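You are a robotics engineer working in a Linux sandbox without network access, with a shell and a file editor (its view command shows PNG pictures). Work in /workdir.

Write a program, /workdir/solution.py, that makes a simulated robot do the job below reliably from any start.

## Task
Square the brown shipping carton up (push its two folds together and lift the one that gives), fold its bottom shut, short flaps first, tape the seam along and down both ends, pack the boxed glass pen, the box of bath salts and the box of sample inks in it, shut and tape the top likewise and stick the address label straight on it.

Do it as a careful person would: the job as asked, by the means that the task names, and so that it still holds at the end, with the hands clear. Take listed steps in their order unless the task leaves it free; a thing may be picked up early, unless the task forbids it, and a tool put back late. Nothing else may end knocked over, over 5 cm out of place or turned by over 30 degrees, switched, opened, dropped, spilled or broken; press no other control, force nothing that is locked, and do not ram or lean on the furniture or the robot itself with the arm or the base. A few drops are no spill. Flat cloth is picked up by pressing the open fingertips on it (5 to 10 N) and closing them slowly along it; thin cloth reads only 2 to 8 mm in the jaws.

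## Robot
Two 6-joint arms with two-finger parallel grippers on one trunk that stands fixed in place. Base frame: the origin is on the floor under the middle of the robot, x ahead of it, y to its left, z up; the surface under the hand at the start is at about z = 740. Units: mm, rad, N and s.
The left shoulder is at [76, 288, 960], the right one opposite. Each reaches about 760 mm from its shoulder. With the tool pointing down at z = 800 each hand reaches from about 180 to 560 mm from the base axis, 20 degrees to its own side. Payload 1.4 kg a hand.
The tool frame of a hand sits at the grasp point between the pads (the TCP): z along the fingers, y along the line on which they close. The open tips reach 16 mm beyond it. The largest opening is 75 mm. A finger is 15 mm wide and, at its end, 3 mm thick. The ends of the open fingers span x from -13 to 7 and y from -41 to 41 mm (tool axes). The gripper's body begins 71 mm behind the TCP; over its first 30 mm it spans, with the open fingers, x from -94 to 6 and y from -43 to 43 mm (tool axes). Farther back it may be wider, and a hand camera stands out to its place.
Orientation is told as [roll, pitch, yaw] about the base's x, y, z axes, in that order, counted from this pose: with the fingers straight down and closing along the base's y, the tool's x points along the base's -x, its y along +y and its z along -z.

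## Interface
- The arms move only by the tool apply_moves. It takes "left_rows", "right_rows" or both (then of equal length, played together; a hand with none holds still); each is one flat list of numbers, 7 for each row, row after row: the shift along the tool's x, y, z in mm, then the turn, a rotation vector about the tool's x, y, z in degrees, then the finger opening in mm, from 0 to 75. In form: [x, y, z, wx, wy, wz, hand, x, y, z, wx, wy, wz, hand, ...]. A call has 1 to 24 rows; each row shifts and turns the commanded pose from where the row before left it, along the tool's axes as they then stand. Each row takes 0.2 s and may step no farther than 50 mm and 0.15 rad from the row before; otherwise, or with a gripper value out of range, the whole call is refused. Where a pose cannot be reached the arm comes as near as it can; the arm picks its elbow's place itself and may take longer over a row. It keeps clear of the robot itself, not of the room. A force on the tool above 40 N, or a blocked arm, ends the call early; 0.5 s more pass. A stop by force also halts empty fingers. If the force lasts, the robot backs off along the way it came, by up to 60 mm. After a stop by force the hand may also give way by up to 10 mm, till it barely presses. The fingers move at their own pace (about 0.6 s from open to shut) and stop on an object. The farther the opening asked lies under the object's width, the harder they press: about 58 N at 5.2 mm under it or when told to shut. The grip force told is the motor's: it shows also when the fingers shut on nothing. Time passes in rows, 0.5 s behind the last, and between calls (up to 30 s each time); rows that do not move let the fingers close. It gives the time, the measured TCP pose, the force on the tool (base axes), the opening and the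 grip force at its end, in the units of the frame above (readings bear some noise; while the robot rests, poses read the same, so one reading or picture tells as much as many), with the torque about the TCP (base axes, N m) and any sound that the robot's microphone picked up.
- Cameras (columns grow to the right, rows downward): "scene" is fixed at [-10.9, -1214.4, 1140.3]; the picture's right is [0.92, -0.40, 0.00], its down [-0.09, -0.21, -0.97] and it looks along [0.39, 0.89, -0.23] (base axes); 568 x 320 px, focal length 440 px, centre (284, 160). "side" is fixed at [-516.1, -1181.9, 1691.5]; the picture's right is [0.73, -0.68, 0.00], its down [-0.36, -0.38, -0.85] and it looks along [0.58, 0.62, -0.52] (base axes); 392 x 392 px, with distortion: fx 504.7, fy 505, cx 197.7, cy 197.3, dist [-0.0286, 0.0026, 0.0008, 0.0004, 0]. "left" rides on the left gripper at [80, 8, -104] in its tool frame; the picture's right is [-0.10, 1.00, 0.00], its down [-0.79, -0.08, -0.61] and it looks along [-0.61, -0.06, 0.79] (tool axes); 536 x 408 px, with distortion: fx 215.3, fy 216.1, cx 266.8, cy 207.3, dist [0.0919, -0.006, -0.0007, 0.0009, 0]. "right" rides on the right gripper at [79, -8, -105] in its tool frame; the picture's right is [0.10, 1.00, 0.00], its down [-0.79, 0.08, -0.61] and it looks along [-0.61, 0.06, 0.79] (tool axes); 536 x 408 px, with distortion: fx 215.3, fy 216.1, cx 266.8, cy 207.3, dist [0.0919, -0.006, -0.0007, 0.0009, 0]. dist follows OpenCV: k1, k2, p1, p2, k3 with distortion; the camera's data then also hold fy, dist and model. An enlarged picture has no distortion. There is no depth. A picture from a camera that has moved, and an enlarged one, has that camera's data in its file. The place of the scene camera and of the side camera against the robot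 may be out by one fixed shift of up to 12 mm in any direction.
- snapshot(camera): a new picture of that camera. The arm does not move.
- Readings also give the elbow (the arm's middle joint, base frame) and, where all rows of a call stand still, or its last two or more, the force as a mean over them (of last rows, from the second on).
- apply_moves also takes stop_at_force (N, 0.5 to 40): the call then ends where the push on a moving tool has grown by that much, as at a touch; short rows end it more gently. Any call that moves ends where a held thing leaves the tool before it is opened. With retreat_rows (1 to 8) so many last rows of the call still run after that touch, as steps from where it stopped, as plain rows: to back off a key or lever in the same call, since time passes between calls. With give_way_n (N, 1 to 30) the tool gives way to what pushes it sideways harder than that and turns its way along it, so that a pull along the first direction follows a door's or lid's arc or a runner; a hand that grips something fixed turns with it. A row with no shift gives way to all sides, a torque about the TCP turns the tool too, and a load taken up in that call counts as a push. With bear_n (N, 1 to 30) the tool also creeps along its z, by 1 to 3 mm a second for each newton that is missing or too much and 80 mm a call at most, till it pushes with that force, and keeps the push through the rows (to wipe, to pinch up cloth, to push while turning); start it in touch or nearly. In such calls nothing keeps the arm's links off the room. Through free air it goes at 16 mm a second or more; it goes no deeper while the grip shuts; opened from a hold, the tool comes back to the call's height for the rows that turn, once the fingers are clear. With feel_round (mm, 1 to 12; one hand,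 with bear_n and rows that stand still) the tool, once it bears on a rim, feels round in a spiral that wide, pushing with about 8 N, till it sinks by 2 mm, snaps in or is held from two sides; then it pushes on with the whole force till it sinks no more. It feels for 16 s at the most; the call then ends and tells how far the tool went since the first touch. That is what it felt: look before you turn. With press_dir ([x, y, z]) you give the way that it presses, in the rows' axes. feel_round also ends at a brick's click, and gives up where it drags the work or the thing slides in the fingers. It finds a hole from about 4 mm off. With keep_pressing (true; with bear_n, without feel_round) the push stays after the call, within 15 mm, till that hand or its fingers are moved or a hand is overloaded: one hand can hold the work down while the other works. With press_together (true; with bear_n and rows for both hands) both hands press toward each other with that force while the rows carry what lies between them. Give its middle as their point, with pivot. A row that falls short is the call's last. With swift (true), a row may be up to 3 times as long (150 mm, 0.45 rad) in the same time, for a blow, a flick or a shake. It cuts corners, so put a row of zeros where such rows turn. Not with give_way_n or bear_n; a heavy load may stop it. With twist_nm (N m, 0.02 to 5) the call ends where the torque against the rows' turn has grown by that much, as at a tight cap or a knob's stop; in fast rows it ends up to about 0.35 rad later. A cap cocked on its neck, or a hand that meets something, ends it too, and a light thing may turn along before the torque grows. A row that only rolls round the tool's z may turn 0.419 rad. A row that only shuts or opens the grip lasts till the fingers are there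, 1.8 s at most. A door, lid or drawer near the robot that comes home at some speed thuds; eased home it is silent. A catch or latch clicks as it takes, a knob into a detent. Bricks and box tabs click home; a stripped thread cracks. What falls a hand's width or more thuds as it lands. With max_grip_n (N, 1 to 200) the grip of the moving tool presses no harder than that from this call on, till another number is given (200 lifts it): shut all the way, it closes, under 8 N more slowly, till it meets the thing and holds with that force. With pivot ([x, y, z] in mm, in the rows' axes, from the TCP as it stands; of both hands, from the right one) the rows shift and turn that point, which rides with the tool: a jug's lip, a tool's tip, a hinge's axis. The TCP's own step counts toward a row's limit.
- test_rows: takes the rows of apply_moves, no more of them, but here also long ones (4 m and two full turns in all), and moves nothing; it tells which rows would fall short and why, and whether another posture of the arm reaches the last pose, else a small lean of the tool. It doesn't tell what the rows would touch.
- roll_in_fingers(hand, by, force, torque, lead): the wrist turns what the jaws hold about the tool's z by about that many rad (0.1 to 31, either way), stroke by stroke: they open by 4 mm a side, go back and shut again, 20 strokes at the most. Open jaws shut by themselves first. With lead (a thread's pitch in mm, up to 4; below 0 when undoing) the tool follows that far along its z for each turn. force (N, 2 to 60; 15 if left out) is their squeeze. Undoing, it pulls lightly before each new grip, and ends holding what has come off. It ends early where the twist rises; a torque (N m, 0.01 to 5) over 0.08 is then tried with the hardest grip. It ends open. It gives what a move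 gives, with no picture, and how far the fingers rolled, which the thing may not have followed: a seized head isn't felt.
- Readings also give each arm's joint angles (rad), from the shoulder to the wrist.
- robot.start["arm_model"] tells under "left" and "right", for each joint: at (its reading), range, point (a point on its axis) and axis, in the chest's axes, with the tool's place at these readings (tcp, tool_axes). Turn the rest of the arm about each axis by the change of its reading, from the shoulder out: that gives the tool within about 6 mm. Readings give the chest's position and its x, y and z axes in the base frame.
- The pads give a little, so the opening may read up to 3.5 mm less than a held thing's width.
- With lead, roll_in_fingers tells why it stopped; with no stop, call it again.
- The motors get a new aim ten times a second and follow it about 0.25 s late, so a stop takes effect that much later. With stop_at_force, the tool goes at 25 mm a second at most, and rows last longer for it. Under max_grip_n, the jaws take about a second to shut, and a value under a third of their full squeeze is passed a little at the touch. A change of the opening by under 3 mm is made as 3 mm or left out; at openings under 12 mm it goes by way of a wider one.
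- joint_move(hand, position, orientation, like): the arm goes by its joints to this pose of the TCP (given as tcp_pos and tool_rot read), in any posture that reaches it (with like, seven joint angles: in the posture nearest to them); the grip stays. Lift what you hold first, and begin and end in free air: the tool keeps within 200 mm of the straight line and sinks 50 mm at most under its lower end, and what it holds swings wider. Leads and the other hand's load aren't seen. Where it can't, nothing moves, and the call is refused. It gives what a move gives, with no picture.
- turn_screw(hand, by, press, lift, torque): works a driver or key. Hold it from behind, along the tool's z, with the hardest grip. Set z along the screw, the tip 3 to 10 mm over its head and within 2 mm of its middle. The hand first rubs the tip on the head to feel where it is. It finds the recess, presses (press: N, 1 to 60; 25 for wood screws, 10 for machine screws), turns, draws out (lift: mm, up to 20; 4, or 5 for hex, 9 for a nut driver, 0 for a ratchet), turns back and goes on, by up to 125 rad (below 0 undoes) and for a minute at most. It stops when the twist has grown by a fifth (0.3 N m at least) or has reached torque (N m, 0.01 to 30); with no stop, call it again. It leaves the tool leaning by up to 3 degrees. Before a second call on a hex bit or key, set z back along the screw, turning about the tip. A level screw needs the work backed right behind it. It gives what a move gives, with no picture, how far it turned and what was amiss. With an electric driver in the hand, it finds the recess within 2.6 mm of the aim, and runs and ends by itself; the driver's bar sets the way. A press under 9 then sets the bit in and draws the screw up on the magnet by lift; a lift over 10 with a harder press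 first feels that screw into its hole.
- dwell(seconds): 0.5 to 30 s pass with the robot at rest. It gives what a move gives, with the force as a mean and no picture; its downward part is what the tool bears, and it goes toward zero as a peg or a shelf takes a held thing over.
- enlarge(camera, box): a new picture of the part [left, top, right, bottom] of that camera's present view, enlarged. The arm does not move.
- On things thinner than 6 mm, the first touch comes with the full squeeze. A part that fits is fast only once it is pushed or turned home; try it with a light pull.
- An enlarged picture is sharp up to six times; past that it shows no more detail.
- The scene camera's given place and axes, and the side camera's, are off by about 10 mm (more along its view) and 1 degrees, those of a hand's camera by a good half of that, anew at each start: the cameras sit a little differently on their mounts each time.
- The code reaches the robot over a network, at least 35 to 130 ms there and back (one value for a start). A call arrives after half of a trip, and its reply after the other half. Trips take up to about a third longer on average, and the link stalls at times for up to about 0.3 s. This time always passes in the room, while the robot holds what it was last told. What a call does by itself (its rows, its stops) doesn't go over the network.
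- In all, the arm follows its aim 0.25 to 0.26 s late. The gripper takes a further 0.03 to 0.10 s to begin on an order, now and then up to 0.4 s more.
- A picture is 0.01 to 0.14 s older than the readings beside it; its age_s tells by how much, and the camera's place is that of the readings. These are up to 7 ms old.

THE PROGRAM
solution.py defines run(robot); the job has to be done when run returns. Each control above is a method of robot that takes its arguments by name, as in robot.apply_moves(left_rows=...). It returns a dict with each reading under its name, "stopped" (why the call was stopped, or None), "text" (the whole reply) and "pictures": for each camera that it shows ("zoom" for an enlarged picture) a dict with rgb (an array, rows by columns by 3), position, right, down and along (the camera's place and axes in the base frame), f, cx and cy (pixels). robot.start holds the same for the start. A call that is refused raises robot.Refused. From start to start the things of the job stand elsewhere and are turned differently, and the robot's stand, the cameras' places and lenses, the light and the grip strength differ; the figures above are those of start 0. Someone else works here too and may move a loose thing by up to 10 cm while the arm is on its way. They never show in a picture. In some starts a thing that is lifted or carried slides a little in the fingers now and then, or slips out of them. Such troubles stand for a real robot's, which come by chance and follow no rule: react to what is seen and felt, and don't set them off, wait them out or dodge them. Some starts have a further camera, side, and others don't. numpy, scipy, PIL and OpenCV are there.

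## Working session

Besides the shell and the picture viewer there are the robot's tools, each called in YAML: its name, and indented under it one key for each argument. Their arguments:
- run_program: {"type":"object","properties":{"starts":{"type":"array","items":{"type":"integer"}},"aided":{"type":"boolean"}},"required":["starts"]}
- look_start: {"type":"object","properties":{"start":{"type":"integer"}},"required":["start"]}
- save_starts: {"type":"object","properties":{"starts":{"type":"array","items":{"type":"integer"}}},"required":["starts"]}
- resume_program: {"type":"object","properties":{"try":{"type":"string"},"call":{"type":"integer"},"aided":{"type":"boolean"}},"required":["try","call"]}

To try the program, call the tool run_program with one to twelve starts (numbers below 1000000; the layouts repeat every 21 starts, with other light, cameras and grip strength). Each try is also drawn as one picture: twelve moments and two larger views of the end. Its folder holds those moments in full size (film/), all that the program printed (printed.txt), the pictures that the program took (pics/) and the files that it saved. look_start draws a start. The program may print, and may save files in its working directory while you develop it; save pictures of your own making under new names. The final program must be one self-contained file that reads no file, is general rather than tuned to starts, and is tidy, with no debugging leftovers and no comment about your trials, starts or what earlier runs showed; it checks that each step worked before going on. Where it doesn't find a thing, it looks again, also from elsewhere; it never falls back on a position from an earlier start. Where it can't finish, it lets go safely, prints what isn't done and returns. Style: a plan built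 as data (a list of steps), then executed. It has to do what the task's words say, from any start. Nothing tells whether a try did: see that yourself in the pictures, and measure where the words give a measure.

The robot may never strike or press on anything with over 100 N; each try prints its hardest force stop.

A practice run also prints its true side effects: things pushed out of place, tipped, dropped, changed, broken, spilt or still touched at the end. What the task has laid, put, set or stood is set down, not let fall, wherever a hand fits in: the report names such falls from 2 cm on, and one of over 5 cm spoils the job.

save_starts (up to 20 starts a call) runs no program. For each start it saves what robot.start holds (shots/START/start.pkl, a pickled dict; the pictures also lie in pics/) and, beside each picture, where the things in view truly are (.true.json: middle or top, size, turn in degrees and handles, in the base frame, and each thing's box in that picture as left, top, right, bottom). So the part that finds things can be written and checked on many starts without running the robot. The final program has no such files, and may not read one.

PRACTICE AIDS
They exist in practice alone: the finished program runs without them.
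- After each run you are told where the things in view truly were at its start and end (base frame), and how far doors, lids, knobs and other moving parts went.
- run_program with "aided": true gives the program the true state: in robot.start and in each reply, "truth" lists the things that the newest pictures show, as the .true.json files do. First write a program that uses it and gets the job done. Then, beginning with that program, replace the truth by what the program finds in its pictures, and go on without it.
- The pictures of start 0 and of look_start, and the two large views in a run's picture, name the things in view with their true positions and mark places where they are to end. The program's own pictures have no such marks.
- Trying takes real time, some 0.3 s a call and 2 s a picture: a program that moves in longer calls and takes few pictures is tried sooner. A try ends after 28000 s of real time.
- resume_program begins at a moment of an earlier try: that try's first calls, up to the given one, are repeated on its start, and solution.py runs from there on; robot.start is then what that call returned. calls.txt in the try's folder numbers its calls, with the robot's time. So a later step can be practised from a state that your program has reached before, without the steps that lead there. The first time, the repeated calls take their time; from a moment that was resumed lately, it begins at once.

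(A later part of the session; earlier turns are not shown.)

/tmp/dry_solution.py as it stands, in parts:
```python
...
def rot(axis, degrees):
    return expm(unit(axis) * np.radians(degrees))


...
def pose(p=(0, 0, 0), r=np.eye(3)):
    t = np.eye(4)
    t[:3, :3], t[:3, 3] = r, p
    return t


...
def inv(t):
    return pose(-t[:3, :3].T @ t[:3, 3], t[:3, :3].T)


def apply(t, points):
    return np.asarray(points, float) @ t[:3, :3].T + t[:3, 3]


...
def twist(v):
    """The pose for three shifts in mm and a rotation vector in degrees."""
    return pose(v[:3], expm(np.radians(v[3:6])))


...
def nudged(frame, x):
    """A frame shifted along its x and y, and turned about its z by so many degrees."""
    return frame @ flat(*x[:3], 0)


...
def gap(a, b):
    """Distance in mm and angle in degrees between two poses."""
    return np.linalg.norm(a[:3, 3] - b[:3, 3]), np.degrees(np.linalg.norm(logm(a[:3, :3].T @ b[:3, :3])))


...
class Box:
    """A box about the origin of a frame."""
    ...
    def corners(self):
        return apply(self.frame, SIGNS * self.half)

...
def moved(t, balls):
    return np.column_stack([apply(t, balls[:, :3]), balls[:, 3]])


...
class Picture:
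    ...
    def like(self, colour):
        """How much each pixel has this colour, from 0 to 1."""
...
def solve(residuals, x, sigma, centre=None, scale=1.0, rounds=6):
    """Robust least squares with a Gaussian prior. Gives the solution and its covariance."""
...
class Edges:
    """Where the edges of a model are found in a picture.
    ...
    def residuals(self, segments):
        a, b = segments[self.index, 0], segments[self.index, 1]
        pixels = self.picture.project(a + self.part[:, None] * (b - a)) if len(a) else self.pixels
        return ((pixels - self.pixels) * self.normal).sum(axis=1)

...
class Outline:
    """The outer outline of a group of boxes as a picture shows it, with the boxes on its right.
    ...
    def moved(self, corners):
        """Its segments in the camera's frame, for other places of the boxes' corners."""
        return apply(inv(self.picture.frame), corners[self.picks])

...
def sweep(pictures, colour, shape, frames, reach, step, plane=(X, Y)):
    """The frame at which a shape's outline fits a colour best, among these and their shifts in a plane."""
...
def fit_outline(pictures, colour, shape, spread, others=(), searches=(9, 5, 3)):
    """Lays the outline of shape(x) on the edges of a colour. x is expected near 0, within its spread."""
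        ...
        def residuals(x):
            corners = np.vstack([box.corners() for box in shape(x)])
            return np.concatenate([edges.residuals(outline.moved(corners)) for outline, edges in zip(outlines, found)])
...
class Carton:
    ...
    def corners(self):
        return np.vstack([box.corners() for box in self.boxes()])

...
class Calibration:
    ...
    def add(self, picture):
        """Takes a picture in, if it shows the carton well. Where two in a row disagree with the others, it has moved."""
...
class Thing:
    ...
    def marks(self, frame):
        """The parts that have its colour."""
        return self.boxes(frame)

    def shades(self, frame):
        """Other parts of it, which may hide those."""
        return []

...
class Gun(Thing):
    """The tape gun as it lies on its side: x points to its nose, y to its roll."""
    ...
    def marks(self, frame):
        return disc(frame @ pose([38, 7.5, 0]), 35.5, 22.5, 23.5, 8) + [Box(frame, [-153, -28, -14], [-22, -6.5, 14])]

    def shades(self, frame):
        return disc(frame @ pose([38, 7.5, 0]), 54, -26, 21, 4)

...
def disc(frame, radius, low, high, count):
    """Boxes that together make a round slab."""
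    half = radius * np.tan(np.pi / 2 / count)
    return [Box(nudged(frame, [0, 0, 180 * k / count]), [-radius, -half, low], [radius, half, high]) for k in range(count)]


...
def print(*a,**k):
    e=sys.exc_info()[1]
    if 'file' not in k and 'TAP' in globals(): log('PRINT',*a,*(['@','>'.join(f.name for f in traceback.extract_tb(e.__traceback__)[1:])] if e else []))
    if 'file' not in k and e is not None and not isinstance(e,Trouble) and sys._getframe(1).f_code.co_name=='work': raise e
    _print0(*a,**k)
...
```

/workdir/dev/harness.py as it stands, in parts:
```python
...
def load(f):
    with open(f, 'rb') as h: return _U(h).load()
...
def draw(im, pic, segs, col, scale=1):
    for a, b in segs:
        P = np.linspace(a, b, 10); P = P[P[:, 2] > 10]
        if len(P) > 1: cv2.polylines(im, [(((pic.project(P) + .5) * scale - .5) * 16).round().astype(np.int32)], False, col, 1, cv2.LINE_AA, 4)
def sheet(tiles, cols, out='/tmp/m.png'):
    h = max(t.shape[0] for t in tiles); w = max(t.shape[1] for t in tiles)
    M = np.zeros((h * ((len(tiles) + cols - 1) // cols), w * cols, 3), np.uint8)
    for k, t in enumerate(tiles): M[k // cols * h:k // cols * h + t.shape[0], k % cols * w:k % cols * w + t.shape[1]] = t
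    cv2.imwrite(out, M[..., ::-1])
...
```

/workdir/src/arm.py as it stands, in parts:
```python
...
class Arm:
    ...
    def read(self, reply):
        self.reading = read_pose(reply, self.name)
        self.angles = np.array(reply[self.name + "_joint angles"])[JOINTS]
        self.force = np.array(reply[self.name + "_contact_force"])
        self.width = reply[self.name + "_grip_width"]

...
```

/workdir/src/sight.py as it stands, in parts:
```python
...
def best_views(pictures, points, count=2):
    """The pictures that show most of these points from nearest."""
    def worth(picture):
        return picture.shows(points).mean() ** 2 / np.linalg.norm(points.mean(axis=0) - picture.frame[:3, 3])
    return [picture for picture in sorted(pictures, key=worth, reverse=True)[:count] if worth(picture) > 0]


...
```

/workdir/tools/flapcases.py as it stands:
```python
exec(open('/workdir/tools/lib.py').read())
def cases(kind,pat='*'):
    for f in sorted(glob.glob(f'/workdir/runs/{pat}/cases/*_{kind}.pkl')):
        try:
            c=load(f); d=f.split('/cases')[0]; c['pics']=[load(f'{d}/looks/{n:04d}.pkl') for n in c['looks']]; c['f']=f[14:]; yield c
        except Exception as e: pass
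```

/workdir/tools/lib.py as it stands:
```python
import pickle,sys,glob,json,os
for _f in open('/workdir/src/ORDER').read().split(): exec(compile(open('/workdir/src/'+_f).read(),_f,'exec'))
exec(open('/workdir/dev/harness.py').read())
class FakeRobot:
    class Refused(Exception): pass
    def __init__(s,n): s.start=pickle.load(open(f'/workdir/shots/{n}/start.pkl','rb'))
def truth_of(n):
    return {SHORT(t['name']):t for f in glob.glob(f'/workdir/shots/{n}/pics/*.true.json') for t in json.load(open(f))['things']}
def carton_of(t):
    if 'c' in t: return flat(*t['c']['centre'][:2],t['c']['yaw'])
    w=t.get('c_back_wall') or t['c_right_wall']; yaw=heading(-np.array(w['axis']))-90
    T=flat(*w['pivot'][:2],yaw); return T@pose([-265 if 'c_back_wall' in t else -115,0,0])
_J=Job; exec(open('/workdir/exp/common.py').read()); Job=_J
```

```bash
cd /workdir && grep -h "grasp.* tape gun" runs/082_start{1,2,8}/log.txt | cut -c1-150; grep -h calib runs/082_start*/log.txt | cut -c1-250; cat src/calib.py
```

```text
135 257s   grasp0 tape gun unseen w 22.0 true-old [-3.  -1.4  1.5] 1
383 687s   grasp0 tape gun [ 4.2 -1.1 -3.6] [-0.1  1.5 -0.1] w 22.0 true-old [1.  4.4 1.2] 0
385 690s   grasp tape gun [ 0.1  0.1 -1.7] [ 0.  -1.1 -0.1] w 22.0 true-old [ 0.4  3.5 -0.4] 1
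388 698s   grasp tape gun [-0.   0.4 -2.7] [-0.  -1.4  0.1] w 22.0 true-old [-3.1 -0.6 -5.3] 92
427 771s   grasp tape gun [-0.  -0.4 -0.7] [-0.2 -1.1  0.1] w 22.0 true-old [-1.4  3.8 -1.8] 2
797 1365s   grasp0 tape gun [ 3.8  0.  -3.6] [0.  1.8 0.1] w 22.0 true-old [0.4 3.4 1.2] 0
799 1367s   grasp tape gun [ 0.1  0.  -0.2] [ 0.1 -0.2 -0.1] w 22.0 true-old [-0.2  2.3  0.3] 1
802 1375s   grasp tape gun [-0.6  0.6 -1.4] [ 0. -1.  0.] w 22.0 true-old [-4.3 -3.  -4.9] 92
841 1447s   grasp tape gun [-0.1  0.1 -0.7] [-0.  -0.9 -0.1] w 22.0 true-old [-0.1  3.  -0.5] 1
881 1500s   grasp0 tape gun [ 3.5 -1.2 -4. ] [ 0.   1.1 -0.5] w 22.0 true-old [-0.   5.3  1.2] 0
883 1502s   grasp tape gun [ 0.1 -0.1 -0.7] [-0.  -0.3  0.1] w 22.0 true-old [-1.2  3.8 -0.4] 1
886 1510s   grasp tape gun [-0.4  0.5 -1. ] [ 0.  -0.2  0.1] w 22.0 true-old [-2.9 -3.5 -4.8] 92
927 1584s   grasp tape gun [ 0.4  0.3 -1.2] [-0.  -0.7  0.1] w 22.0 true-old [ 0.1  4.7 -0.1] 1
114 227s   grasp0 tape gun [-1.6  0.   1.6] [ 0.3 -0.6  0.5] w 21.8 true-old [ 7.2 -0.8  1.1] 0
117 235s   grasp tape gun [-1.1  0.1  1.3] [0.  0.2 0.1] w 21.8 true-old [ 9.  -1.2  0.7] 1
380 698s   grasp0 tape gun unseen w 21.8 true-old [ 8.3 -7.   1.3] 0
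910 1631s   grasp0 tape gun [-0.   0.4 -3.1] [-0.  -1.1 -0.1] w 21.8 true-old [ 5.7 -2.8  1.3] 0
912 1632s   grasp tape gun [-0.3  0.2 -1.8] [ 0.  -1.6 -0.2] w 21.8 true-old [ 5.2 -1.6 -1.4] 0
914 1637s   grasp tape gun [-0.5 -0.2 -1.8] [-0.2 -0.9  0.6] w 21.8 true-old [ 2.5  4.1 -2.4] 89
954 1710s   grasp tape gun [-0.1 -0.4 -1.3] [-0.2 -1.  -0. ] w 21.8 true-old [ 2.9 -3.2 -0.5] 2
1044 1864s   grasp0 tape gun unseen w 21.8 true-old [ 5.3 -2.7  1.2] 0
113 210s   grasp0 tape gun [-1.7 -0.2 -1.4] [ 0.2 -0.7  0.5] w 21.9 true-old [-3.2  0.5  1.3] 0
116 215s   grasp tape gun [-1.6 -0.1  1.2] [-0.   0.1  0.1] w 21.9 true-old [-3.1 -0.4  0.6] 1
359 646s   grasp0 tape gun [ 3.1 -0.6 -4.4] [-0.   0.1 -0.1] w 21.9 true-old [3.2 3.7 1.2] 0
361 648s   grasp tape gun [-0.1 -0.3 -2.2] [-0.1 -1.4  0.2] w 21.9 true-old [2.5 2.1 0.7] 0
364 655s   grasp tape gun [-0.4  0.5 -1. ] [ 0.1 -0.9  0. ] w 21.9 true-old [-3.1 -0.9 -3.3] 92
399 723s   grasp tape gun [-0.4 -0.6 -1.4] [-0.2 -1.3  0.2] w 21.9 true-old [ 1.9  2.2 -0.2] 1
839 1372s   grasp0 tape gun [ 3.4 -2.1 -3.2] [-0.1  1.4 -0.4] w 21.9 true-old [3.  5.6 1.2] 0
841 1375s   grasp tape gun [ 0.  -0.5 -1. ] [-0.2 -0.6  0.3] w 21.9 true-old [3.  5.  0.6] 0
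844 1382s   grasp tape gun [ 0.3 -0.2 -1.4] [-0.2  0.   0.4] w 21.9 true-old [-1.8 -1.7 -4.1] 92
883 1451s   grasp tape gun [ 0.6  0.3 -2. ] [-0.  -0.9  0.1] w 21.9 true-old [1.7 4.1 0.6] 0
1003 1642s   grasp0 tape gun [-1.5 -0.9 -2. ] [ 0.1 -0.5  0.1] w 21.9 true-old [-3.2 -0.3  1. ] 0
1006 1646s   grasp tape gun [-1.7  0.   1.2] [-0.  -0.1  0.2] w 21.9 true-old [-4.8  1.2  1.4] 1
2 0s STEP 1 find the carton and calibrate the arms on it
42 98s   calib [ 490.8 -269.   -90.9] [ 0.1  0.  -0.7 -3.9  0.1 -1.2 -0.8 -0.3 -1.9  0.2 -0.1] [-0.2 -0.1  0.5  0.2  0.7  1.8  0.8  0.3  2.2 -0.3 -0.3]
2 0s STEP 1 find the carton and calibrate the arms on it
43 90s   calib [ 472.  -138.7  -81.1] [-0.5  0.1 -0.1 -0.3 -2.2  5.5  1.3  1.2  2.1  0.1 -0.1] [-0.1 -0.3 -0.1 -6.2 -0.4 -2.5 -1.3 -1.2 -0.8  0.  -0.2]
2 0s STEP 1 find the carton and calibrate the arms on it
45 104s   calib [ 430.9 -141.2 -101.7] [ 0.8 -0.1  0.7 -1.9  3.5 -0.9 -2.2  1.1  1.2  0.1 -0.4] [ 0.2  0.4  0.4  3.3 -1.  -0.2  2.2 -1.1  2.4 -0.2 -0.4]
2 0s STEP 1 find the carton and calibrate the arms on it
42 94s   calib [ 439.  -199.7  -68.8] [-0.1 -0.4  0.4 -1.4 -0.2  0.6 -0.2  0.6 -1.1 -0.  -0.2] [-0.2  0.   0.2 -2.8 -1.9  0.7  0.2 -0.6  1.2 -0.2 -0.4]
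# ----------------------------------------------------------------------------------------------------------------------
# Finding the flat carton, and calibrating the arms on it
# ----------------------------------------------------------------------------------------------------------------------


def flat_outline():
    """The upper face's edges of the flat carton, clockwise from above, about the middle of its lower long wall."""
    def edge(*corners):
        return [[x, y, min(12.5, 7 + (x + 115) * 5.5 / 150)] for x, y in corners]
    half = [edge((-111.6, 52), (-111.6, 128)), edge((-111.6, 128), (32, 128)), edge((38, 131.4), (261.8, 131.4)),
            edge((261.8, 131.4), (261.8, 55.5)), edge((32, 128), (32, 55.5)), edge((38, 55.5), (38, 131.4))]
    return np.vstack([half, np.array(half)[:, ::-1] * [1, -1, 1]])


FLAT_OUTLINE = flat_outline()
FLAT_MIDDLE = np.array([75.0, 0, 10])


def spot_flat_carton(picture, near=None):
    """Searches a picture for the flat carton. Gives its frame and how well it fits, from 0 to 1."""
    cell = 5.0
    xs, ys = np.meshgrid(np.arange(0, 900, cell), np.arange(-800, 450, cell))
    points = np.stack([xs, ys, np.full_like(xs, TABLE + 10)], axis=-1)
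    card = sample(picture.like("card"), picture.pixels(points))
    votes = ((2 * card - 1) * picture.shows(points)).astype(np.float32)
    u, v = np.meshgrid(*[np.arange(-56, 57) * cell] * 2)
    best = (-1, None)
    for yaw in np.arange(-130, -49, 2.0):
        local = np.abs(np.stack([u, v], axis=-1) @ rot(Z, yaw)[:2, :2]) - [187, 130]
        outside = local.max(axis=-1)
        kernel = np.where(outside < 0, 1 + 2.0 * (outside > -25), -3.0 * (outside < 25)).astype(np.float32)
        score = cv2.filter2D(votes, -1, kernel / np.abs(kernel).sum(), borderType=cv2.BORDER_CONSTANT)
        allowed = (xs > 230) & (xs < 720) if near is None else np.hypot(xs - near[0], ys - near[1]) < 130
        k = np.argmax(np.where(allowed, score, -1))
        if score.flat[k] > best[0]:
            best = (score.flat[k], flat(xs.flat[k], ys.flat[k], yaw) @ pose(-FLAT_MIDDLE * [1, 1, 0]))
    return best[1], best[0]


def fit_flat_carton(picture, frame):
    """Lays the flat carton's outline on a picture. Gives its edges and its pose for the camera, or None."""
    start, x = inv(picture.frame) @ frame, np.zeros(6)
    middle = pose(FLAT_MIDDLE)

    def outline(x):
        return apply(start @ middle @ twist(x) @ inv(middle), FLAT_OUTLINE)
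    for search, scale in ((16, 3), (10, 2), (7, 1), (7, 1), (3, 0.5), (2, 0.4)):
        edges = Edges(picture, picture.warmth, outline(x), search, 0.04, spacing=6, aim=search * (search < 8))
        if search > 8:
            keep = edges.index % 6 < 4
            edges.index, edges.part, edges.normal, edges.pixels = (a[keep] for a in (edges.index, edges.part, edges.normal, edges.pixels))
        if len(edges.index) < 40:
            return None
        x, _ = solve(lambda x: edges.residuals(outline(x)), x, [20, 20, 12, 3, 3, 4], scale=scale)
    support = edges.support(outline(x))
    if support.sum() < 0.7 * edges.expected.sum() or (support >= 5).sum() < 7:
        return None
    return edges, start @ middle @ twist(x) @ inv(middle)


class Calibration:
    """Finds the errors of both arms, and where the flat carton lies, from pictures of it."""

    def __init__(self, rig):
        self.rig, self.views, self.doubtful, self.place = rig, [], False, None

    @property
    def carton(self):
        return flat(*self.place)

    def count(self, arm):
        return sum(picture.arm is arm for picture, _ in self.views)

    def camera(self, arm, bent, errors):
        return arm.base(errors) @ arm.motors.forward(arm.links(bent, errors)) @ arm.mount @ twist(errors[11:])

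    def add(self, picture):
        """Takes a picture in, if it shows the carton well. Where two in a row disagree with the others, it has moved."""
        fit = fit_flat_carton(picture, self.carton) if self.views else None
        if fit is None:
            frame, score = spot_flat_carton(picture)
            fit = fit_flat_carton(picture, frame) if score > 0.35 else None
        if fit is None:
            return
        seen = picture.frame @ fit[1]
        place = np.array([seen[0, 3], seen[1, 3], heading(seen[:, 0])])
        self.views.append((picture, fit[0]))
        if len(self.views) == 1:
            self.place = place
        if self.update() < 3:
            self.doubtful = False
            return
        self.views, self.place = (self.views[-1:], place) if self.doubtful or len(self.views) < 2 else (self.views[:-1], self.place)
        self.doubtful = not self.doubtful
        self.update()

    def misfits(self, view, errors, place):
        picture, edges = view
        return edges.residuals(apply(inv(self.camera(picture.arm, picture.bent, errors)) @ flat(*place), FLAT_OUTLINE))[::2]

    def update(self):
        """Fits all pictures anew. Gives by how many pixels the worst of them is off."""
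        n, arms, cache = len(ERROR_SPREAD), self.rig.arms, {}

        def each(x):
            for k, view in enumerate(self.views):
                errors = x[:n] if view[0].arm is arms[0] else x[n:2 * n]
                key = (k, errors.tobytes(), x[-3:].tobytes())
                if key not in cache:
                    cache[key] = self.misfits(view, errors, x[-3:])
                yield cache[key]

        x = np.concatenate([arm.errors for arm in arms] + [self.place])
        sigma, centre = np.r_[ERROR_SPREAD, ERROR_SPREAD, [100.0] * 3], np.r_[np.zeros(2 * n), self.place]
        for scale in (15, 5, 1.5):
            x, _ = solve(lambda x: np.concatenate(list(each(x))), x, sigma, centre, scale, rounds=2)
        self.place = x[-3:]
        for k, arm in enumerate(arms):
            arm.calibrate(x[k * n:(k + 1) * n])
        return max(np.median(np.abs(misfits)) for misfits in each(x))

    def pictures(self):
        """Its pictures, placed by what is known now."""
        for picture, _ in self.views:
            picture.frame = self.camera(picture.arm, picture.bent, picture.arm.errors)
        return [picture for picture, _ in self.views]

    def next_view(self, arm):
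        """The free posture from which another picture of the carton tells most about this arm."""
        def slopes(bent):
            here = self.camera(arm, bent, arm.errors)
            moves = [inv(here) @ self.camera(arm, bent, arm.errors + 0.01 * step) for step in np.diag(ERROR_SPREAD)]
            return np.array([np.r_[m[:3, 3], np.degrees(logm(m[:3, :3])) / 0.25] for m in moves]).T * 100

        known = np.eye(len(ERROR_SPREAD))
        for picture, _ in self.views:
            if picture.arm is arm:
                known += slopes(picture.bent).T @ slopes(picture.bent)
        random, middle = self.rig.random, apply(self.carton, FLAT_MIDDLE)
        eyes = random.uniform([180, middle[1] - 230, 940], [600, middle[1] + 280, 1130], (500, 3))
        qs, slack = arm.chain.inverse(arm.aimed(eyes, middle + random.normal(0, 20, eyes.shape), random.uniform(-110, 110, len(eyes)), 14))
        qs = qs[(slack > 0) & (qs[:, 2] > 0.9)]
        qs = qs[self.rig.clearance(arm, qs) > 25]
        best = (-1, None)
        for q in qs[:60]:
            corners = apply(inv(arm.chain.forward(q) @ arm.camera) @ self.carton, FLAT_OUTLINE.reshape(-1, 3))
            pixels = arm.lens.project(corners)
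            if (arm.lens.inside(pixels) & (pixels[:, 1] < 290)).mean() > 0.8:
                jac = slopes(q - arm.offset(q, arm.errors))
                best = max(best, (np.linalg.slogdet(known + jac.T @ jac)[1], q), key=lambda b: b[0])
        return best[1]
```

```bash
cd /workdir && for t in pen 'bath salts' inks; do python3 /tmp/v1.py '082*' "$t" | awk 'NR%2==1' | cut -c5-200; echo; done; python3 /tmp/v1.py '08[12]*' label | cut -c5-200
```

```text
start1/cases/0056_ [419 173] eye [ 78  -4 174] 1.00 83 [0 1 1] [0 0 0] s1.1 | 1.00 83 [1 1 1] [0 0 0] s1.8 | 1.00 83 [0 1 1] [0 0 0] s2.7
start1/cases/0502_ [363 275] eye [-77   8 175] 1.00 83 [0 5 0] [0 0 0] s1.1 | 1.00 83 [0 5 0] [0 0 0] s1.8 | 1.00 82 [0 5 0] [0 0 0] s2.8
start1/cases/0525_ [343 101] eye [-86 -18 179] 1.00 83 [-5 -4  0] [0 0 0] s1.1 | 1.00 84 [-4 -4  0] [0 0 0] s1.9 | 1.00 85 [-4 -4  0] [0 0 0] s2.9
start2/cases/0102_ [227 275] eye [ 94 -21 181] 1.00 95 [ 2 -8  0] [ 0  0 -1] s0.3 | 1.00 95 [ 2 -7  0] [ 0  0 -1] s0.9 | 1.00 96 [ 2 -7  1] [ 0 -1  0] s1.2
start2/cases/0555_ [295  62] eye [ 88 -11 181] 1.00 87 [ 1 -4  1] [ 0  0 -1] s1.2 | 0.99 85 [ 3 -4  2] [ 0  0 -1] s1.9 | 0.99 85 [ 2 -4  2] [ 0  0 -1] s3.0
start2/cases/0582_ [294  58] eye [ 75   1 168] 1.00 79 [ 1 -3  0] [ 0  0 -1] s1.1 | 1.00 79 [ 1 -3  0] [ 0  0 -1] s1.8 | 1.00 79 [ 1 -3  0] [ 0  0 -1] s2.7
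start8/cases/0058_ [363 121] eye [ 72 -10 167] 1.00 79 [ 4 -1  0] [0 0 0] s1.1 | 1.00 80 [ 3 -1  0] [0 0 0] s1.7 | 1.00 80 [ 3 -1  0] [0 0 0] s2.6
start8/cases/0476_ [360 369] eye [ 76  -9 167] 1.00 79 [ 5 -1  0] [0 0 0] s1.1 | 1.00 80 [ 3 -1 -1] [0 0 0] s1.8 | 1.00 81 [ 2 -1 -1] [0 0 0] s2.6
start8/cases/0501_ [339  22] eye [ 75  13 171] 1.00 82 [ 0 -1  1] [0 0 0] s1.1 | 1.00 82 [ 1 -1  2] [0 0 0] s1.8 | 1.00 83 [ 1 -1  2] [0 0 0] s2.7

start1/cases/0072_ [545 162] eye [ 94   0 159] 0.89 68 [1 2 0] [0 0 0] s0.3 | 1.00 76 [1 3 2] [0 0 0] s0.8 | 1.00 76 [1 3 2] [ 0 -1  0] s0.9
start1/cases/0085_ [545 162] eye [ 93  -5 161] 0.91 71 [2 2 0] [0 0 0] s0.3 | 0.99 76 [3 2 3] [0 0 0] s0.8 | 0.99 76 [3 2 3] [ 0 -1  0] s0.9
start1/cases/0550_ [509 298] eye [ 90 -13 157] 1.00 75 [-4 -5  0] [0 0 0] s0.3 | 1.00 74 [-5 -5 -2] [0 0 0] s0.8 | 1.00 77 [-5 -5 -2] [ 0 -1  0] s0.9
start1/cases/0576_ [340  83] eye [ 86  18 178] 0.83 63 [4 4 0] [0 0 1] s0.4 | 1.00 76 [ 3  4 -4] [0 0 0] s1.1 | 1.00 73 [ 3  4 -4] [ 0 -1  0] s1.1
start2/cases/0652_ [298  39] eye [-92   8 176] 0.99 76 [-3  2  0] [0 0 0] s0.4 | 0.99 74 [-3  2 -1] [0 0 0] s1.1 | 0.99 76 [-2  2  0] [0 1 0] s1.1
start8/cases/0528_ [468 168] eye [-103   10  136] 1.00 75 [1 1 0] [0 0 0] s0.3 | 1.00 76 [ 1  1 -1] [0 0 0] s0.6 | 1.00 74 [ 1  1 -1] [0 0 0] s0.7
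start8/cases/0553_ [336  62] eye [ 73  10 170] 1.00 74 [-4  0  0] [0 0 0] s0.3 | 1.00 76 [-4  0  0] [0 0 0] s1.0 | 1.00 75 [-4  0  0] [-1  0  0] s1.0

start1/cases/0106_ [439 -64] eye [122  -4 124] 1.00 67 [ 0 -1  0] [0 0 0] s0.3 | 1.00 69 [ 0  0 -1] [0 0 0] s0.7 | 1.00 68 [ 0  0 -1] [ 0 -1  0] s0.7
start1/cases/0608_ [631 294] eye [126 -12 124] 1.00 66 [ 4 -7  0] [0 0 0] s0.3 | 1.00 68 [ 3 -7 -1] [0 0 0] s0.7 | 1.00 69 [ 3 -7  0] [ 0 -1  0] s0.7
start1/cases/0634_ [341  63] eye [-108  -14  180] 0.96 65 [0 4 0] [0 0 0] s0.5 | 1.00 68 [ 1  4 -3] [0 0 0] s1.3 | 1.00 68 [ 1  4 -3] [0 0 0] s1.3
start11/cases/0074 [490 396] eye [121 -19 116] 0.86 60 [ -3 -13   0] [0 0 1] s0.3 | 1.00 70 [ -5 -13  -3] [0 0 1] s0.7 | 1.00 70 [ -5 -13  -2] [ 0 -1  1] s0.7
start2/cases/0080_ [497 302] eye [ 39 -21 198] 0.99 67 [-2 -8  0] [ 0  0 -1] s0.3 | 1.00 67 [-2 -8 -1] [ 0  0 -1] s1.4 | 1.00 70 [-2 -8 -2] [ 0 -1 -1] s1.4
start2/cases/0694_ [451 275] eye [-88   1 183] 0.96 65 [ 0 -7  0] [0 0 0] s0.4 | 1.00 67 [ 1 -7 -3] [0 0 0] s1.2 | 1.00 67 [ 1 -7 -3] [0 0 0] s1.2
start2/cases/0715_ [313  81] eye [ 89  11 178] 1.00 67 [-1  5  0] [ 0  0 -1] s0.4 | 1.00 67 [-2  5 -2] [ 0  0 -1] s1.1 | 1.00 67 [-2  5 -2] [ 0  0 -1] s1.1
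start8/cases/0102_ [506 400] eye [-89   7 147] 0.85 58 [ 1 -2  0] [0 0 1] s0.4 | 1.00 68 [ 2 -3 -4] [0 0 0] s0.8 | 1.00 66 [ 2 -3 -4] [0 0 0] s0.9
start8/cases/0621_ [338  84] eye [-69   9 166] 0.99 67 [0 0 0] [0 0 0] s0.4 | 1.00 68 [ 1  0 -2] [0 0 0] s0.9 | 1.00 68 [ 1  0 -2] [0 1 0] s0.9

start1/cases/0946_ [652  10] eye [-134    7  182] 1.00 78 [-4  4  0] [0 0 1] s0.4 | 1.00 78 [-2  3 -3] [0 0 1] s0.9 | 1.00 78 [-2  3 -3] [0 0 1] s1.1
start2/cases/0986_ [490  71] eye [-98 -32 175] 1.00 73 [ 3 -2  0] [ 0  0 -1] s0.3 | 1.00 73 [ 3 -2  0] [ 0  0 -1] s0.9 | 1.00 73 [ 3 -2  0] [ 0  0 -1] s1.2
start8/cases/0918_ [603 125] eye [-64  70 151] 0.99 72 [ 0 -2  0] [0 0 0] s0.3 | 1.00 76 [ 0 -3 -1] [0 0 0] s0.6 | 1.00 76 [ 0 -3 -1] [0 0 0] s1.0
```

```bash
cd /workdir && cat > /tmp/v2.py <<'EOF'
exec(open('/workdir/tools/flapcases.py').read())
th=Gun(); tiles=[]
for run,n in (('082_start8',352),('082_start1',365),('082_start11',97),('082_start1',1004)):
    c=load(f'/workdir/runs/{run}/cases/{n:04d}_relook.pkl'); p=load(f"/workdir/runs/{run}/looks/{c['looks'][0]:04d}.pkl")
    t=c['truth']['red_tape_gun']; f=c['G']@pose(t['centre'],rot(Z,t['yaw'])); print(t)
    frame=sweep([p], th.colour, th.marks, [nudged(c['before'], [0, 0, yaw]) for yaw in (0, -5, 5, -10, 10)], 12, 4)
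    fit=fit_outline([p],th.colour,lambda x:th.marks(frame@twist(x)),[15,15,8,1.5,1.5,10],th.shades(frame))
    im=cv2.resize(p.rgb.astype(np.uint8),None,fx=2,fy=2,interpolation=cv2.INTER_CUBIC)
    draw(im,p,Outline(p,th.marks(frame@twist(fit.x))).segments,(0,255,0),2)
    draw(im,p,Outline(p,th.marks(f)[-1:]).segments,(0,100,255),2)
    tiles.append(im[:560,250:850])
sheet(tiles,2)
EOF
python3 /tmp/v2.py | cut -c1-400
```

```text
{'name': 'red tape gun', 'centre': [388.0, -618.0, 769.0], 'size': [307.0, 125.0, 58.0], 'yaw': 36.0, 'tilt': 0, 'foot_top_z': [740.0, 798.0], 'handles': [[323.0, -687.0, 769.0]], 'n': 352}
{'name': 'red tape gun', 'centre': [332.0, -678.0, 769.0], 'size': [307.0, 125.0, 58.0], 'yaw': 22.0, 'tilt': 0, 'foot_top_z': [740.0, 798.0], 'handles': [[253.0, -729.0, 769.0]], 'n': 365}
{'name': 'red tape gun', 'centre': [626.0, -553.0, 769.0], 'size': [307.0, 125.0, 58.0], 'yaw': 30.0, 'tilt': 0, 'foot_top_z': [740.0, 798.0], 'handles': [[553.0, -615.0, 769.0]], 'n': 97}
{'name': 'red tape gun', 'centre': [335.0, -671.0, 769.0], 'size': [307.0, 125.0, 58.0], 'yaw': 23.0, 'tilt': 0, 'foot_top_z': [740.0, 798.0], 'handles': [[256.0, -724.0, 769.0]], 'n': 1004}
```

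View /tmp/m.png

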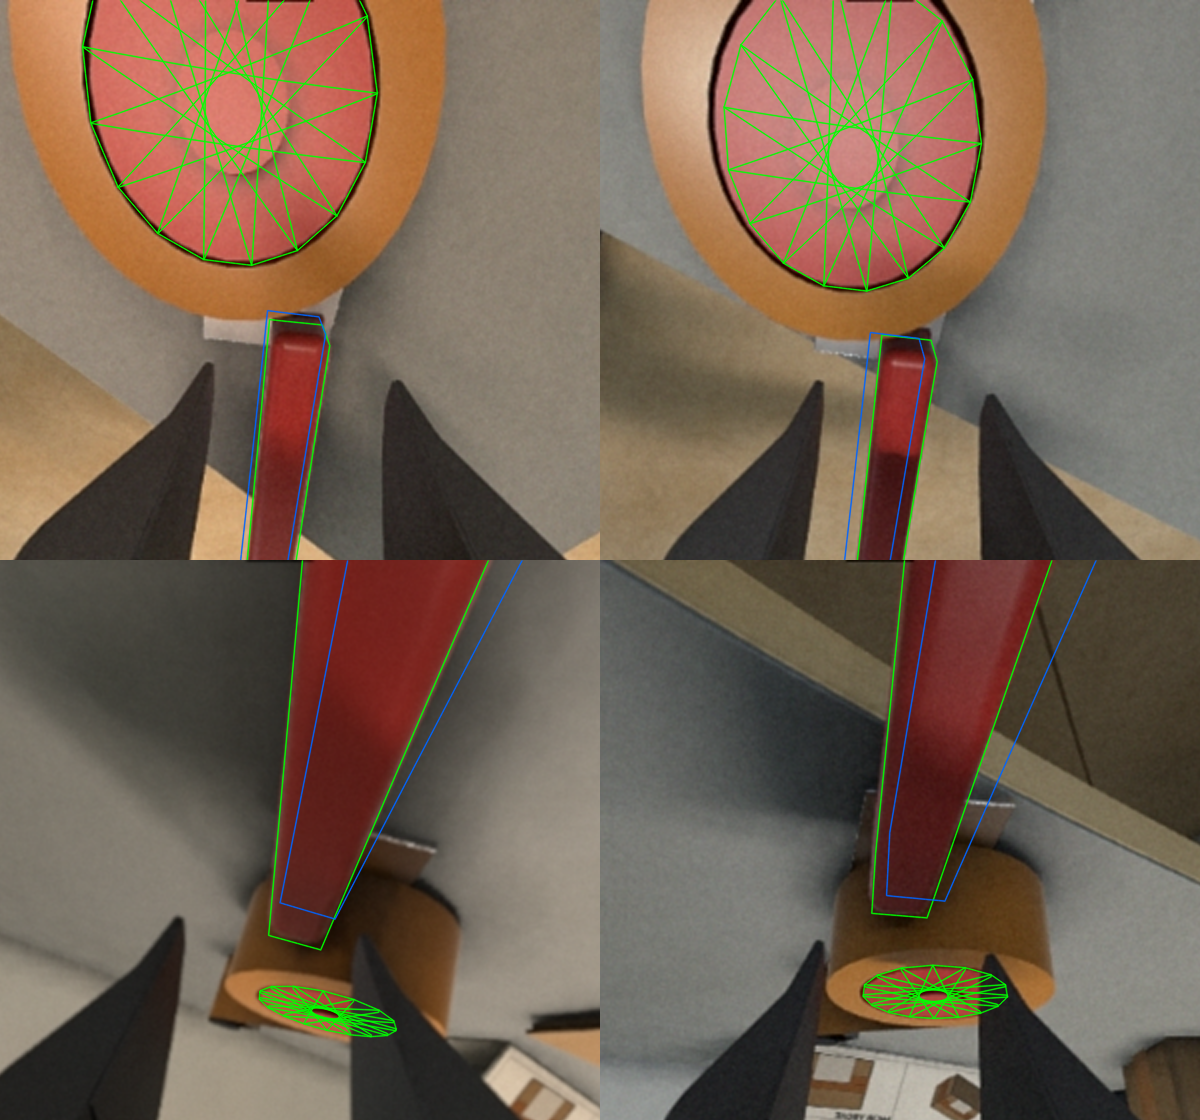

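```bash
cd /workdir && cat > /tmp/v3.py <<'EOF'
exec(open('/workdir/tools/flapcases.py').read())
np.set_printoptions(precision=1,suppress=True,linewidth=200)
th=Gun(); V=[]; seen=set()
for kind in ('relook','search'):
  for c in cases(kind,'0[78]*'):
    t=c['truth'].get('red_tape_gun')
    if c['name']!='tape gun' or t is None or t['tilt']>1 or c['G'] is None: continue
    f=c['G']@pose(t['centre'],rot(Z,t['yaw']))
    for p in best_views(c['pics'],np.vstack([b.corners() for b in th.marks(f)]),2):
        e=apply(inv(f),p.frame[:3,3]); key=(c['f'].split('/')[0].split('_')[1],*(e/40).round(),*(f[:2,3]/50).round())
        if key in seen or np.linalg.norm(e)>450 or gap(f,c['found'])[0]>30: continue
        seen.add(key); V.append((p,f,e,c['f']))
print(len(V))
def marks(frame,s): return disc(frame@pose([s[0],s[1],0]),s[2],s[3]-1,s[3],8)+[Box(frame,[s[4],s[6],-s[8]],[s[5],s[7],s[8]])]
s=np.array([38,7.5,35.5,23.5,-153,-22,-28,-6.5,14.]); SP=np.array([4,4,2.5,.7,.7,1]); X0={}
for it in range(4):
    H=np.eye(9)/9; g=np.zeros(9); rep=[]
    for k,(p,f,e,name) in enumerate(V):
        if k not in X0:
            fr=sweep([p],'red',th.marks,[f],12,3); X0[k]=np.r_[(inv(f)@fr)[:3,3],0,0,0]
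        fr=f@twist(X0[k])
        fit=fit_outline([p],'red',lambda x:marks(fr@twist(x),s),[8,8,5,1,1,2],th.shades(fr))
        x=X0[k]=X0[k]+fit.x; fr=f@twist(x)
        if fit.share<.8: continue
        o=Outline(p,marks(fr,s),th.shades(fr),4); E=Edges(p,p.like('red'),o.segments,4,.06,hidden=o.hidden)
        def res(v): return E.residuals(o.moved(np.vstack([b.corners() for b in marks(f@twist(v[:6]),v[6:])])))
        v=np.r_[x,s]; r=res(v); J=np.column_stack([(res(v+1e-3*d)-r)/1e-3 for d in np.eye(15)]); w=1/(1+r**2)/4
        N=J.T@(J*w[:,None]); b=J.T@(w*r); N[:6,:6]+=np.diag(SP**-2.); b[:6]+=x/SP**2
        K=N[6:,:6]@np.linalg.inv(N[:6,:6]); H+=N[6:,6:]-K@N[:6,6:]; g+=b[6:]-K@b[:6]
        rep.append((*e,*x,fit.share,np.sqrt((r**2).mean())))
    s=s-np.linalg.solve(H,g); print(it,len(rep),s,np.sqrt(np.diag(np.linalg.inv(H))))
rep=np.array(rep)
for nm,m in (('top',(np.abs(rep[:,0]-20)<40)&(rep[:,2]<200)),('back',(rep[:,0]<-140)&(rep[:,2]<120)),('far',rep[:,2]>200)):
    print(nm,m.sum(),'mean',rep[m,3:].mean(0),'sd',rep[m,3:].std(0))
EOF
time python3 /tmp/v3.py
```

```text
60
0 56 [  41.2    6.6   36.1   25.4 -150.2  -19.3  -30.5   -9.3   15.4] [0.6 0.5 0.1 0.4 0.7 0.6 0.5 0.5 0.2]
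1 60 [  40.9    6.8   36.2   26.1 -150.1  -19.3  -30.7   -9.7   15.7] [0.6 0.5 0.1 0.3 0.6 0.6 0.5 0.5 0.2]
2 60 [  40.6    6.8   36.2   26.3 -150.   -19.2  -30.8   -9.8   15.8] [0.6 0.5 0.1 0.3 0.6 0.6 0.5 0.5 0.2]
3 60 [  40.5    6.8   36.2   26.4 -150.   -19.1  -30.9   -9.8   15.7] [0.6 0.5 0.1 0.3 0.6 0.6 0.5 0.5 0.2]
top 16 mean [-3.7  1.   1.6 -0.3 -0.6 -0.1  1.   0.8] sd [3.  3.2 1.8 0.5 0.5 0.5 0.  0.2]
back 22 mean [ 0.   1.1  0.7 -0.3  0.3  0.5  1.   0.7] sd [5.5 2.2 3.2 0.5 0.5 0.6 0.  0.1]
far 22 mean [ 3.5 -1.8  0.   0.   0.4  1.1  1.   0.6] sd [2.3 3.2 3.2 0.7 0.8 0.5 0.  0.1]
real	0m13.896s
user	0m13.158s
sys	0m0.779s
```

```bash
cd /workdir && cat src/label.py src/packing.py
```

```text
# ----------------------------------------------------------------------------------------------------------------------
# The label
# ----------------------------------------------------------------------------------------------------------------------

LABEL_LENGTH, PINCHED, GAPE = 114.0, 14.0, 28.0
LABEL_SPOT = pose([-8, -18, 0])                                   # in the frame of the seam
Pinch = namedtuple("Pinch", "swing side")
PINCHES = [Pinch(swing, side) for swing in (-15, 0, -28, 15, -40, 28) for side in (-1, 1)]
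Sticking = namedtuple("Sticking", "take lay pin dab")


def pinching(label, pinch, pitch, raised=0.0):
    """The tool's pose with the label's near end between the fingertips, raised about its far end by so many degrees."""
    tip = LABEL_LENGTH / 2 * X - (LABEL_LENGTH - PINCHED) * rot(Y, raised)[:, 0]
    return label @ pose(tip, rot(Y, pitch) @ rot(Z, pinch.swing) @ axes(X, pinch.side * Y)) @ pose(-TIP)


class Labelling:
    """The left hand takes the label and lays it on the carton, the right one pins it, and the left one dabs it down."""

    def __init__(self, rig, hands):
        self.rig, self.hands = rig, hands

    def plan_taking(self, label, pinch):
        ways = [[shifted(at, -35 * unit(at[:3, 2] * [1, 1, 0])), at, pinching(label, pinch, pitch, 25), shifted(at, 70 * Z - 20 * label[:3, 0])]
                for pitch in (0, 10, 20, 30) for at in [shifted(pinching(label, pinch, pitch), -pitch / 10 * Z)]]
        return self.rig.choose(self.rig.left, ways, np.array([0, 1, 3, 12]), grip=GAPE, room=7, ignore=("label", "arm"))

    def plan_dabbing(self, carton, spot):
        turns, links, leans = paired_turns([0, 180], np.arange(-56, 57, 8))
        faces = np.array([spot @ pose([x, 0, above], axes(-Y, X)) for x, above in ((50, 20), (50, 0), (-50, 0), (-50, 12))])
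        return self.rig.plan(self.rig.left, faces[:, None] @ touching(0 * Y, Y, turns), ((np.abs(leans) - 30) / 25) ** 2,
                             links, grip=56, ignore=("carton", "arm"), touched=[carton.boxes()] * 4)

    def plan(self, carton, label):
        """The ways of both hands for sticking this label on the carton, or None."""
        rig, walls, spot, best = self.rig, carton.boxes(), seam_of(carton) @ LABEL_SPOT, None
        points = apply(spot, [[44, 0, 25], [44, 0, 0], [5, 0, 0], [5, 0, 25]])
        dab = self.plan_dabbing(carton, spot)
        for pinch in PINCHES if dab else ():
            take = self.plan_taking(label, pinch)
            ways = [[shifted(pinching(spot, pinch, pitch, 50), 25 * Z)] + [pinching(spot, pinch, pitch, raised) for raised in (45, 30, 17, 6)]
                    + [pinching(spot, pinch, pitch, 6) @ pose(-40 * Z)] for pitch in (28, 34, 40)]
            lay = take and rig.choose(rig.left, ways, np.array([0, 1, 4]), grip=8, ignore=("carton", "arm"), touched=[walls] * 6, room=2)
            with rig.left.supposing(grip=8):
                pin = lay and rig.plan(rig.right, **fingertip_layers(points, np.tile(Z, (4, 1)), 55), grip=0, thrust=-5 * Z,
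                                       ignore=("carton",), touched=[walls] * 4, others=lay.qs[[4] * 4])
            cost = pin and take.cost + lay.cost + pin.cost + abs(pinch.swing) / 8
            if pin and (best is None or cost < best[0]):
                best = cost, Sticking(take, lay, pin, dab)

    def take(self, way):
        rig, left = self.rig, self.rig.left
        self.hands.go_to({left: way}, {left: GAPE})
        rig.straight({left: way.poses[1]}, step=8)
        if not rig.settle(left, within=1.2):
            rig.straight({left: way.poses[0]})
            raise Trouble("something keeps the fingers from the label")
        rig.fingers({left: 0})
        rig.straight({left: way.poses[2:]}, step=8)
        self.note("label taken")

    def press(self, arm, at, force):
        """Comes down on a place from just above it, and presses."""
        self.rig.straight({arm: [shifted(at, 10 * Z), at, at]}, {arm: np.outer([0, 0, -force], Z)}, rows=2)

    def lift(self, arm):
        self.rig.straight({arm: [arm.target, shifted(arm.target, 10 * Z)]}, rows=2)

    def lay(self, lay, pin):
        rig, (left, right) = self.rig, self.rig.arms
        with left.supposing(held=np.array([[0, 0, z, 42] for z in (45, 80)])):
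            self.hands.go_to({left: lay})
        rig.straight({left: lay.poses[1]}, step=8)
        rig.settle(left, within=1.2)
        rig.straight({left: lay.poses[2:5]}, step=6)
        self.note("laid")
        self.hands.go_to({right: pin})
        self.press(right, pin.poses[1], 5)
        self.lift(right)
        self.press(right, pin.poses[2], 5)
        self.note("pinned")
        rig.fingers({left: 8})
        rig.straight({left: lay.poses[5]}, step=4)
        self.lift(right)
        rig.straight({right: pin.poses[3]})
        rig.park(right)

    def dab(self, way):
        """Presses the label on with the left fingertips, place by place."""
        left = self.rig.left
        for opening in (16, 56):
            self.hands.go_to({left: way}, {left: opening})
            for share in np.linspace(0, 1, 6):
                self.press(left, blend(way.poses[1], way.poses[2], share), 7)
                self.lift(left)
            self.note("dabbed")
# ----------------------------------------------------------------------------------------------------------------------
# Packing
# ----------------------------------------------------------------------------------------------------------------------

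Seat = namedtuple("Seat", "across above turned leans off_centre depth")
SEATS = {"pen": Seat(48, 0, 0, [20], -4, 7), "bath salts": Seat(-15, 0, 0, [0, 4, 8], -4, 9), "inks": Seat(-15, 40, 90, [0, 4], 13, 6)}
Descent = namedtuple("Descent", "way end")


def floor_of(carton):
    """The frame on the upright carton's floor, with x along it to the robot's right."""
    return seam_of(carton) @ pose(-Z * (HEIGHT - BOARD))


def packing_grasps(thing):
    return [box_grasp(thing, flipped, 0, 0, *SEATS[thing.name][-2:]) for flipped in (False, True)]


class Packing:
    """The right hand lowers the goods into the carton."""

    def __init__(self, rig, carrying):
        self.rig, self.carrying = rig, carrying

    def plan(self, carton, thing, grasp):
        """How the hand takes a thing down between the open flaps to its seat, or None.

        A leaning box is set on its near edge, and settles when it is let go."""
        arm, seat, floor, best = self.rig.right, SEATS[thing.name], floor_of(carton), None
        walls = [box for name, box in carton.panels().items() if name[-1] != BOTTOM]
        places, leans = np.mgrid[-45:46:7.5, -10:36:5].reshape(2, -1)
        heights = np.linspace(235, seat.above + 110, 5)
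        for flip, lean in product((0, 180), seat.leans):
            end = pose([0, seat.across, seat.above + thing.size[2] / 2], rot(Z, seat.turned + flip))
            leaning = turn([0, seat.across - thing.span(end, Y) / 2, seat.above], X, lean) @ end @ grasp
            layers = [poses_of(np.column_stack([np.full(len(places), leaning[0, 3]), places, np.full(len(places), height)]),
                               spun(X, np.radians(leans - lean)) @ leaning[:3, :3]) for height in heights]
            layers += [np.tile(shifted(leaning, above * (Z - Y * np.tan(np.radians(lean)))), (len(places), 1, 1)) for above in (44, 0)]
            with arm.supposing(**load_of(thing, grasp), link_balls=arm.link_balls + [0, 0, 0, 11]):
                way = self.rig.plan(arm, floor @ np.array(layers), lean / 12, touched=[walls] * len(layers), grip=thing.width + 6, room=-8,
                                    ignore=("carton", "table", "arm", *SEATS))
            if way and (best is None or way.cost < best.way.cost):
                best = Descent(way, floor @ end)
        return best

    def lower(self, carton, thing):
        rig, arm, no_way = self.rig, self.rig.right, f"the hand finds no way into the carton with the {thing.name}"
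        rig.travel(arm, first([self.plan(carton, thing, thing.grasp)], no_way).way.qs[0])
        self.carrying.regard(arm)
        way, end = first([self.plan(carton, thing, thing.grasp)], no_way)
        rig.travel(arm, way.qs[0])
        rig.settle(arm)
        rig.straight({arm: [*way.poses[1:-1], blend(way.poses[-2], way.poses[-1], 0.8)]}, step=12, degrees=3)
        self.note("lowered")
        if not rig.settle(arm):
            rig.straight({arm: way.poses[-2::-1]}, step=15, degrees=4)
            raise Trouble(f"something is in the way of the {thing.name}")
        rig.straight({arm: way.poses[-1]}, {arm: -(thing.weight + 0.5) * Z}, rows=3, at=arm.middle)
        self.carrying.let_go(arm, 10)
        thing.frame = end
        rig.straight({arm: way.poses[-2::-1]}, step=15, degrees=4)
```

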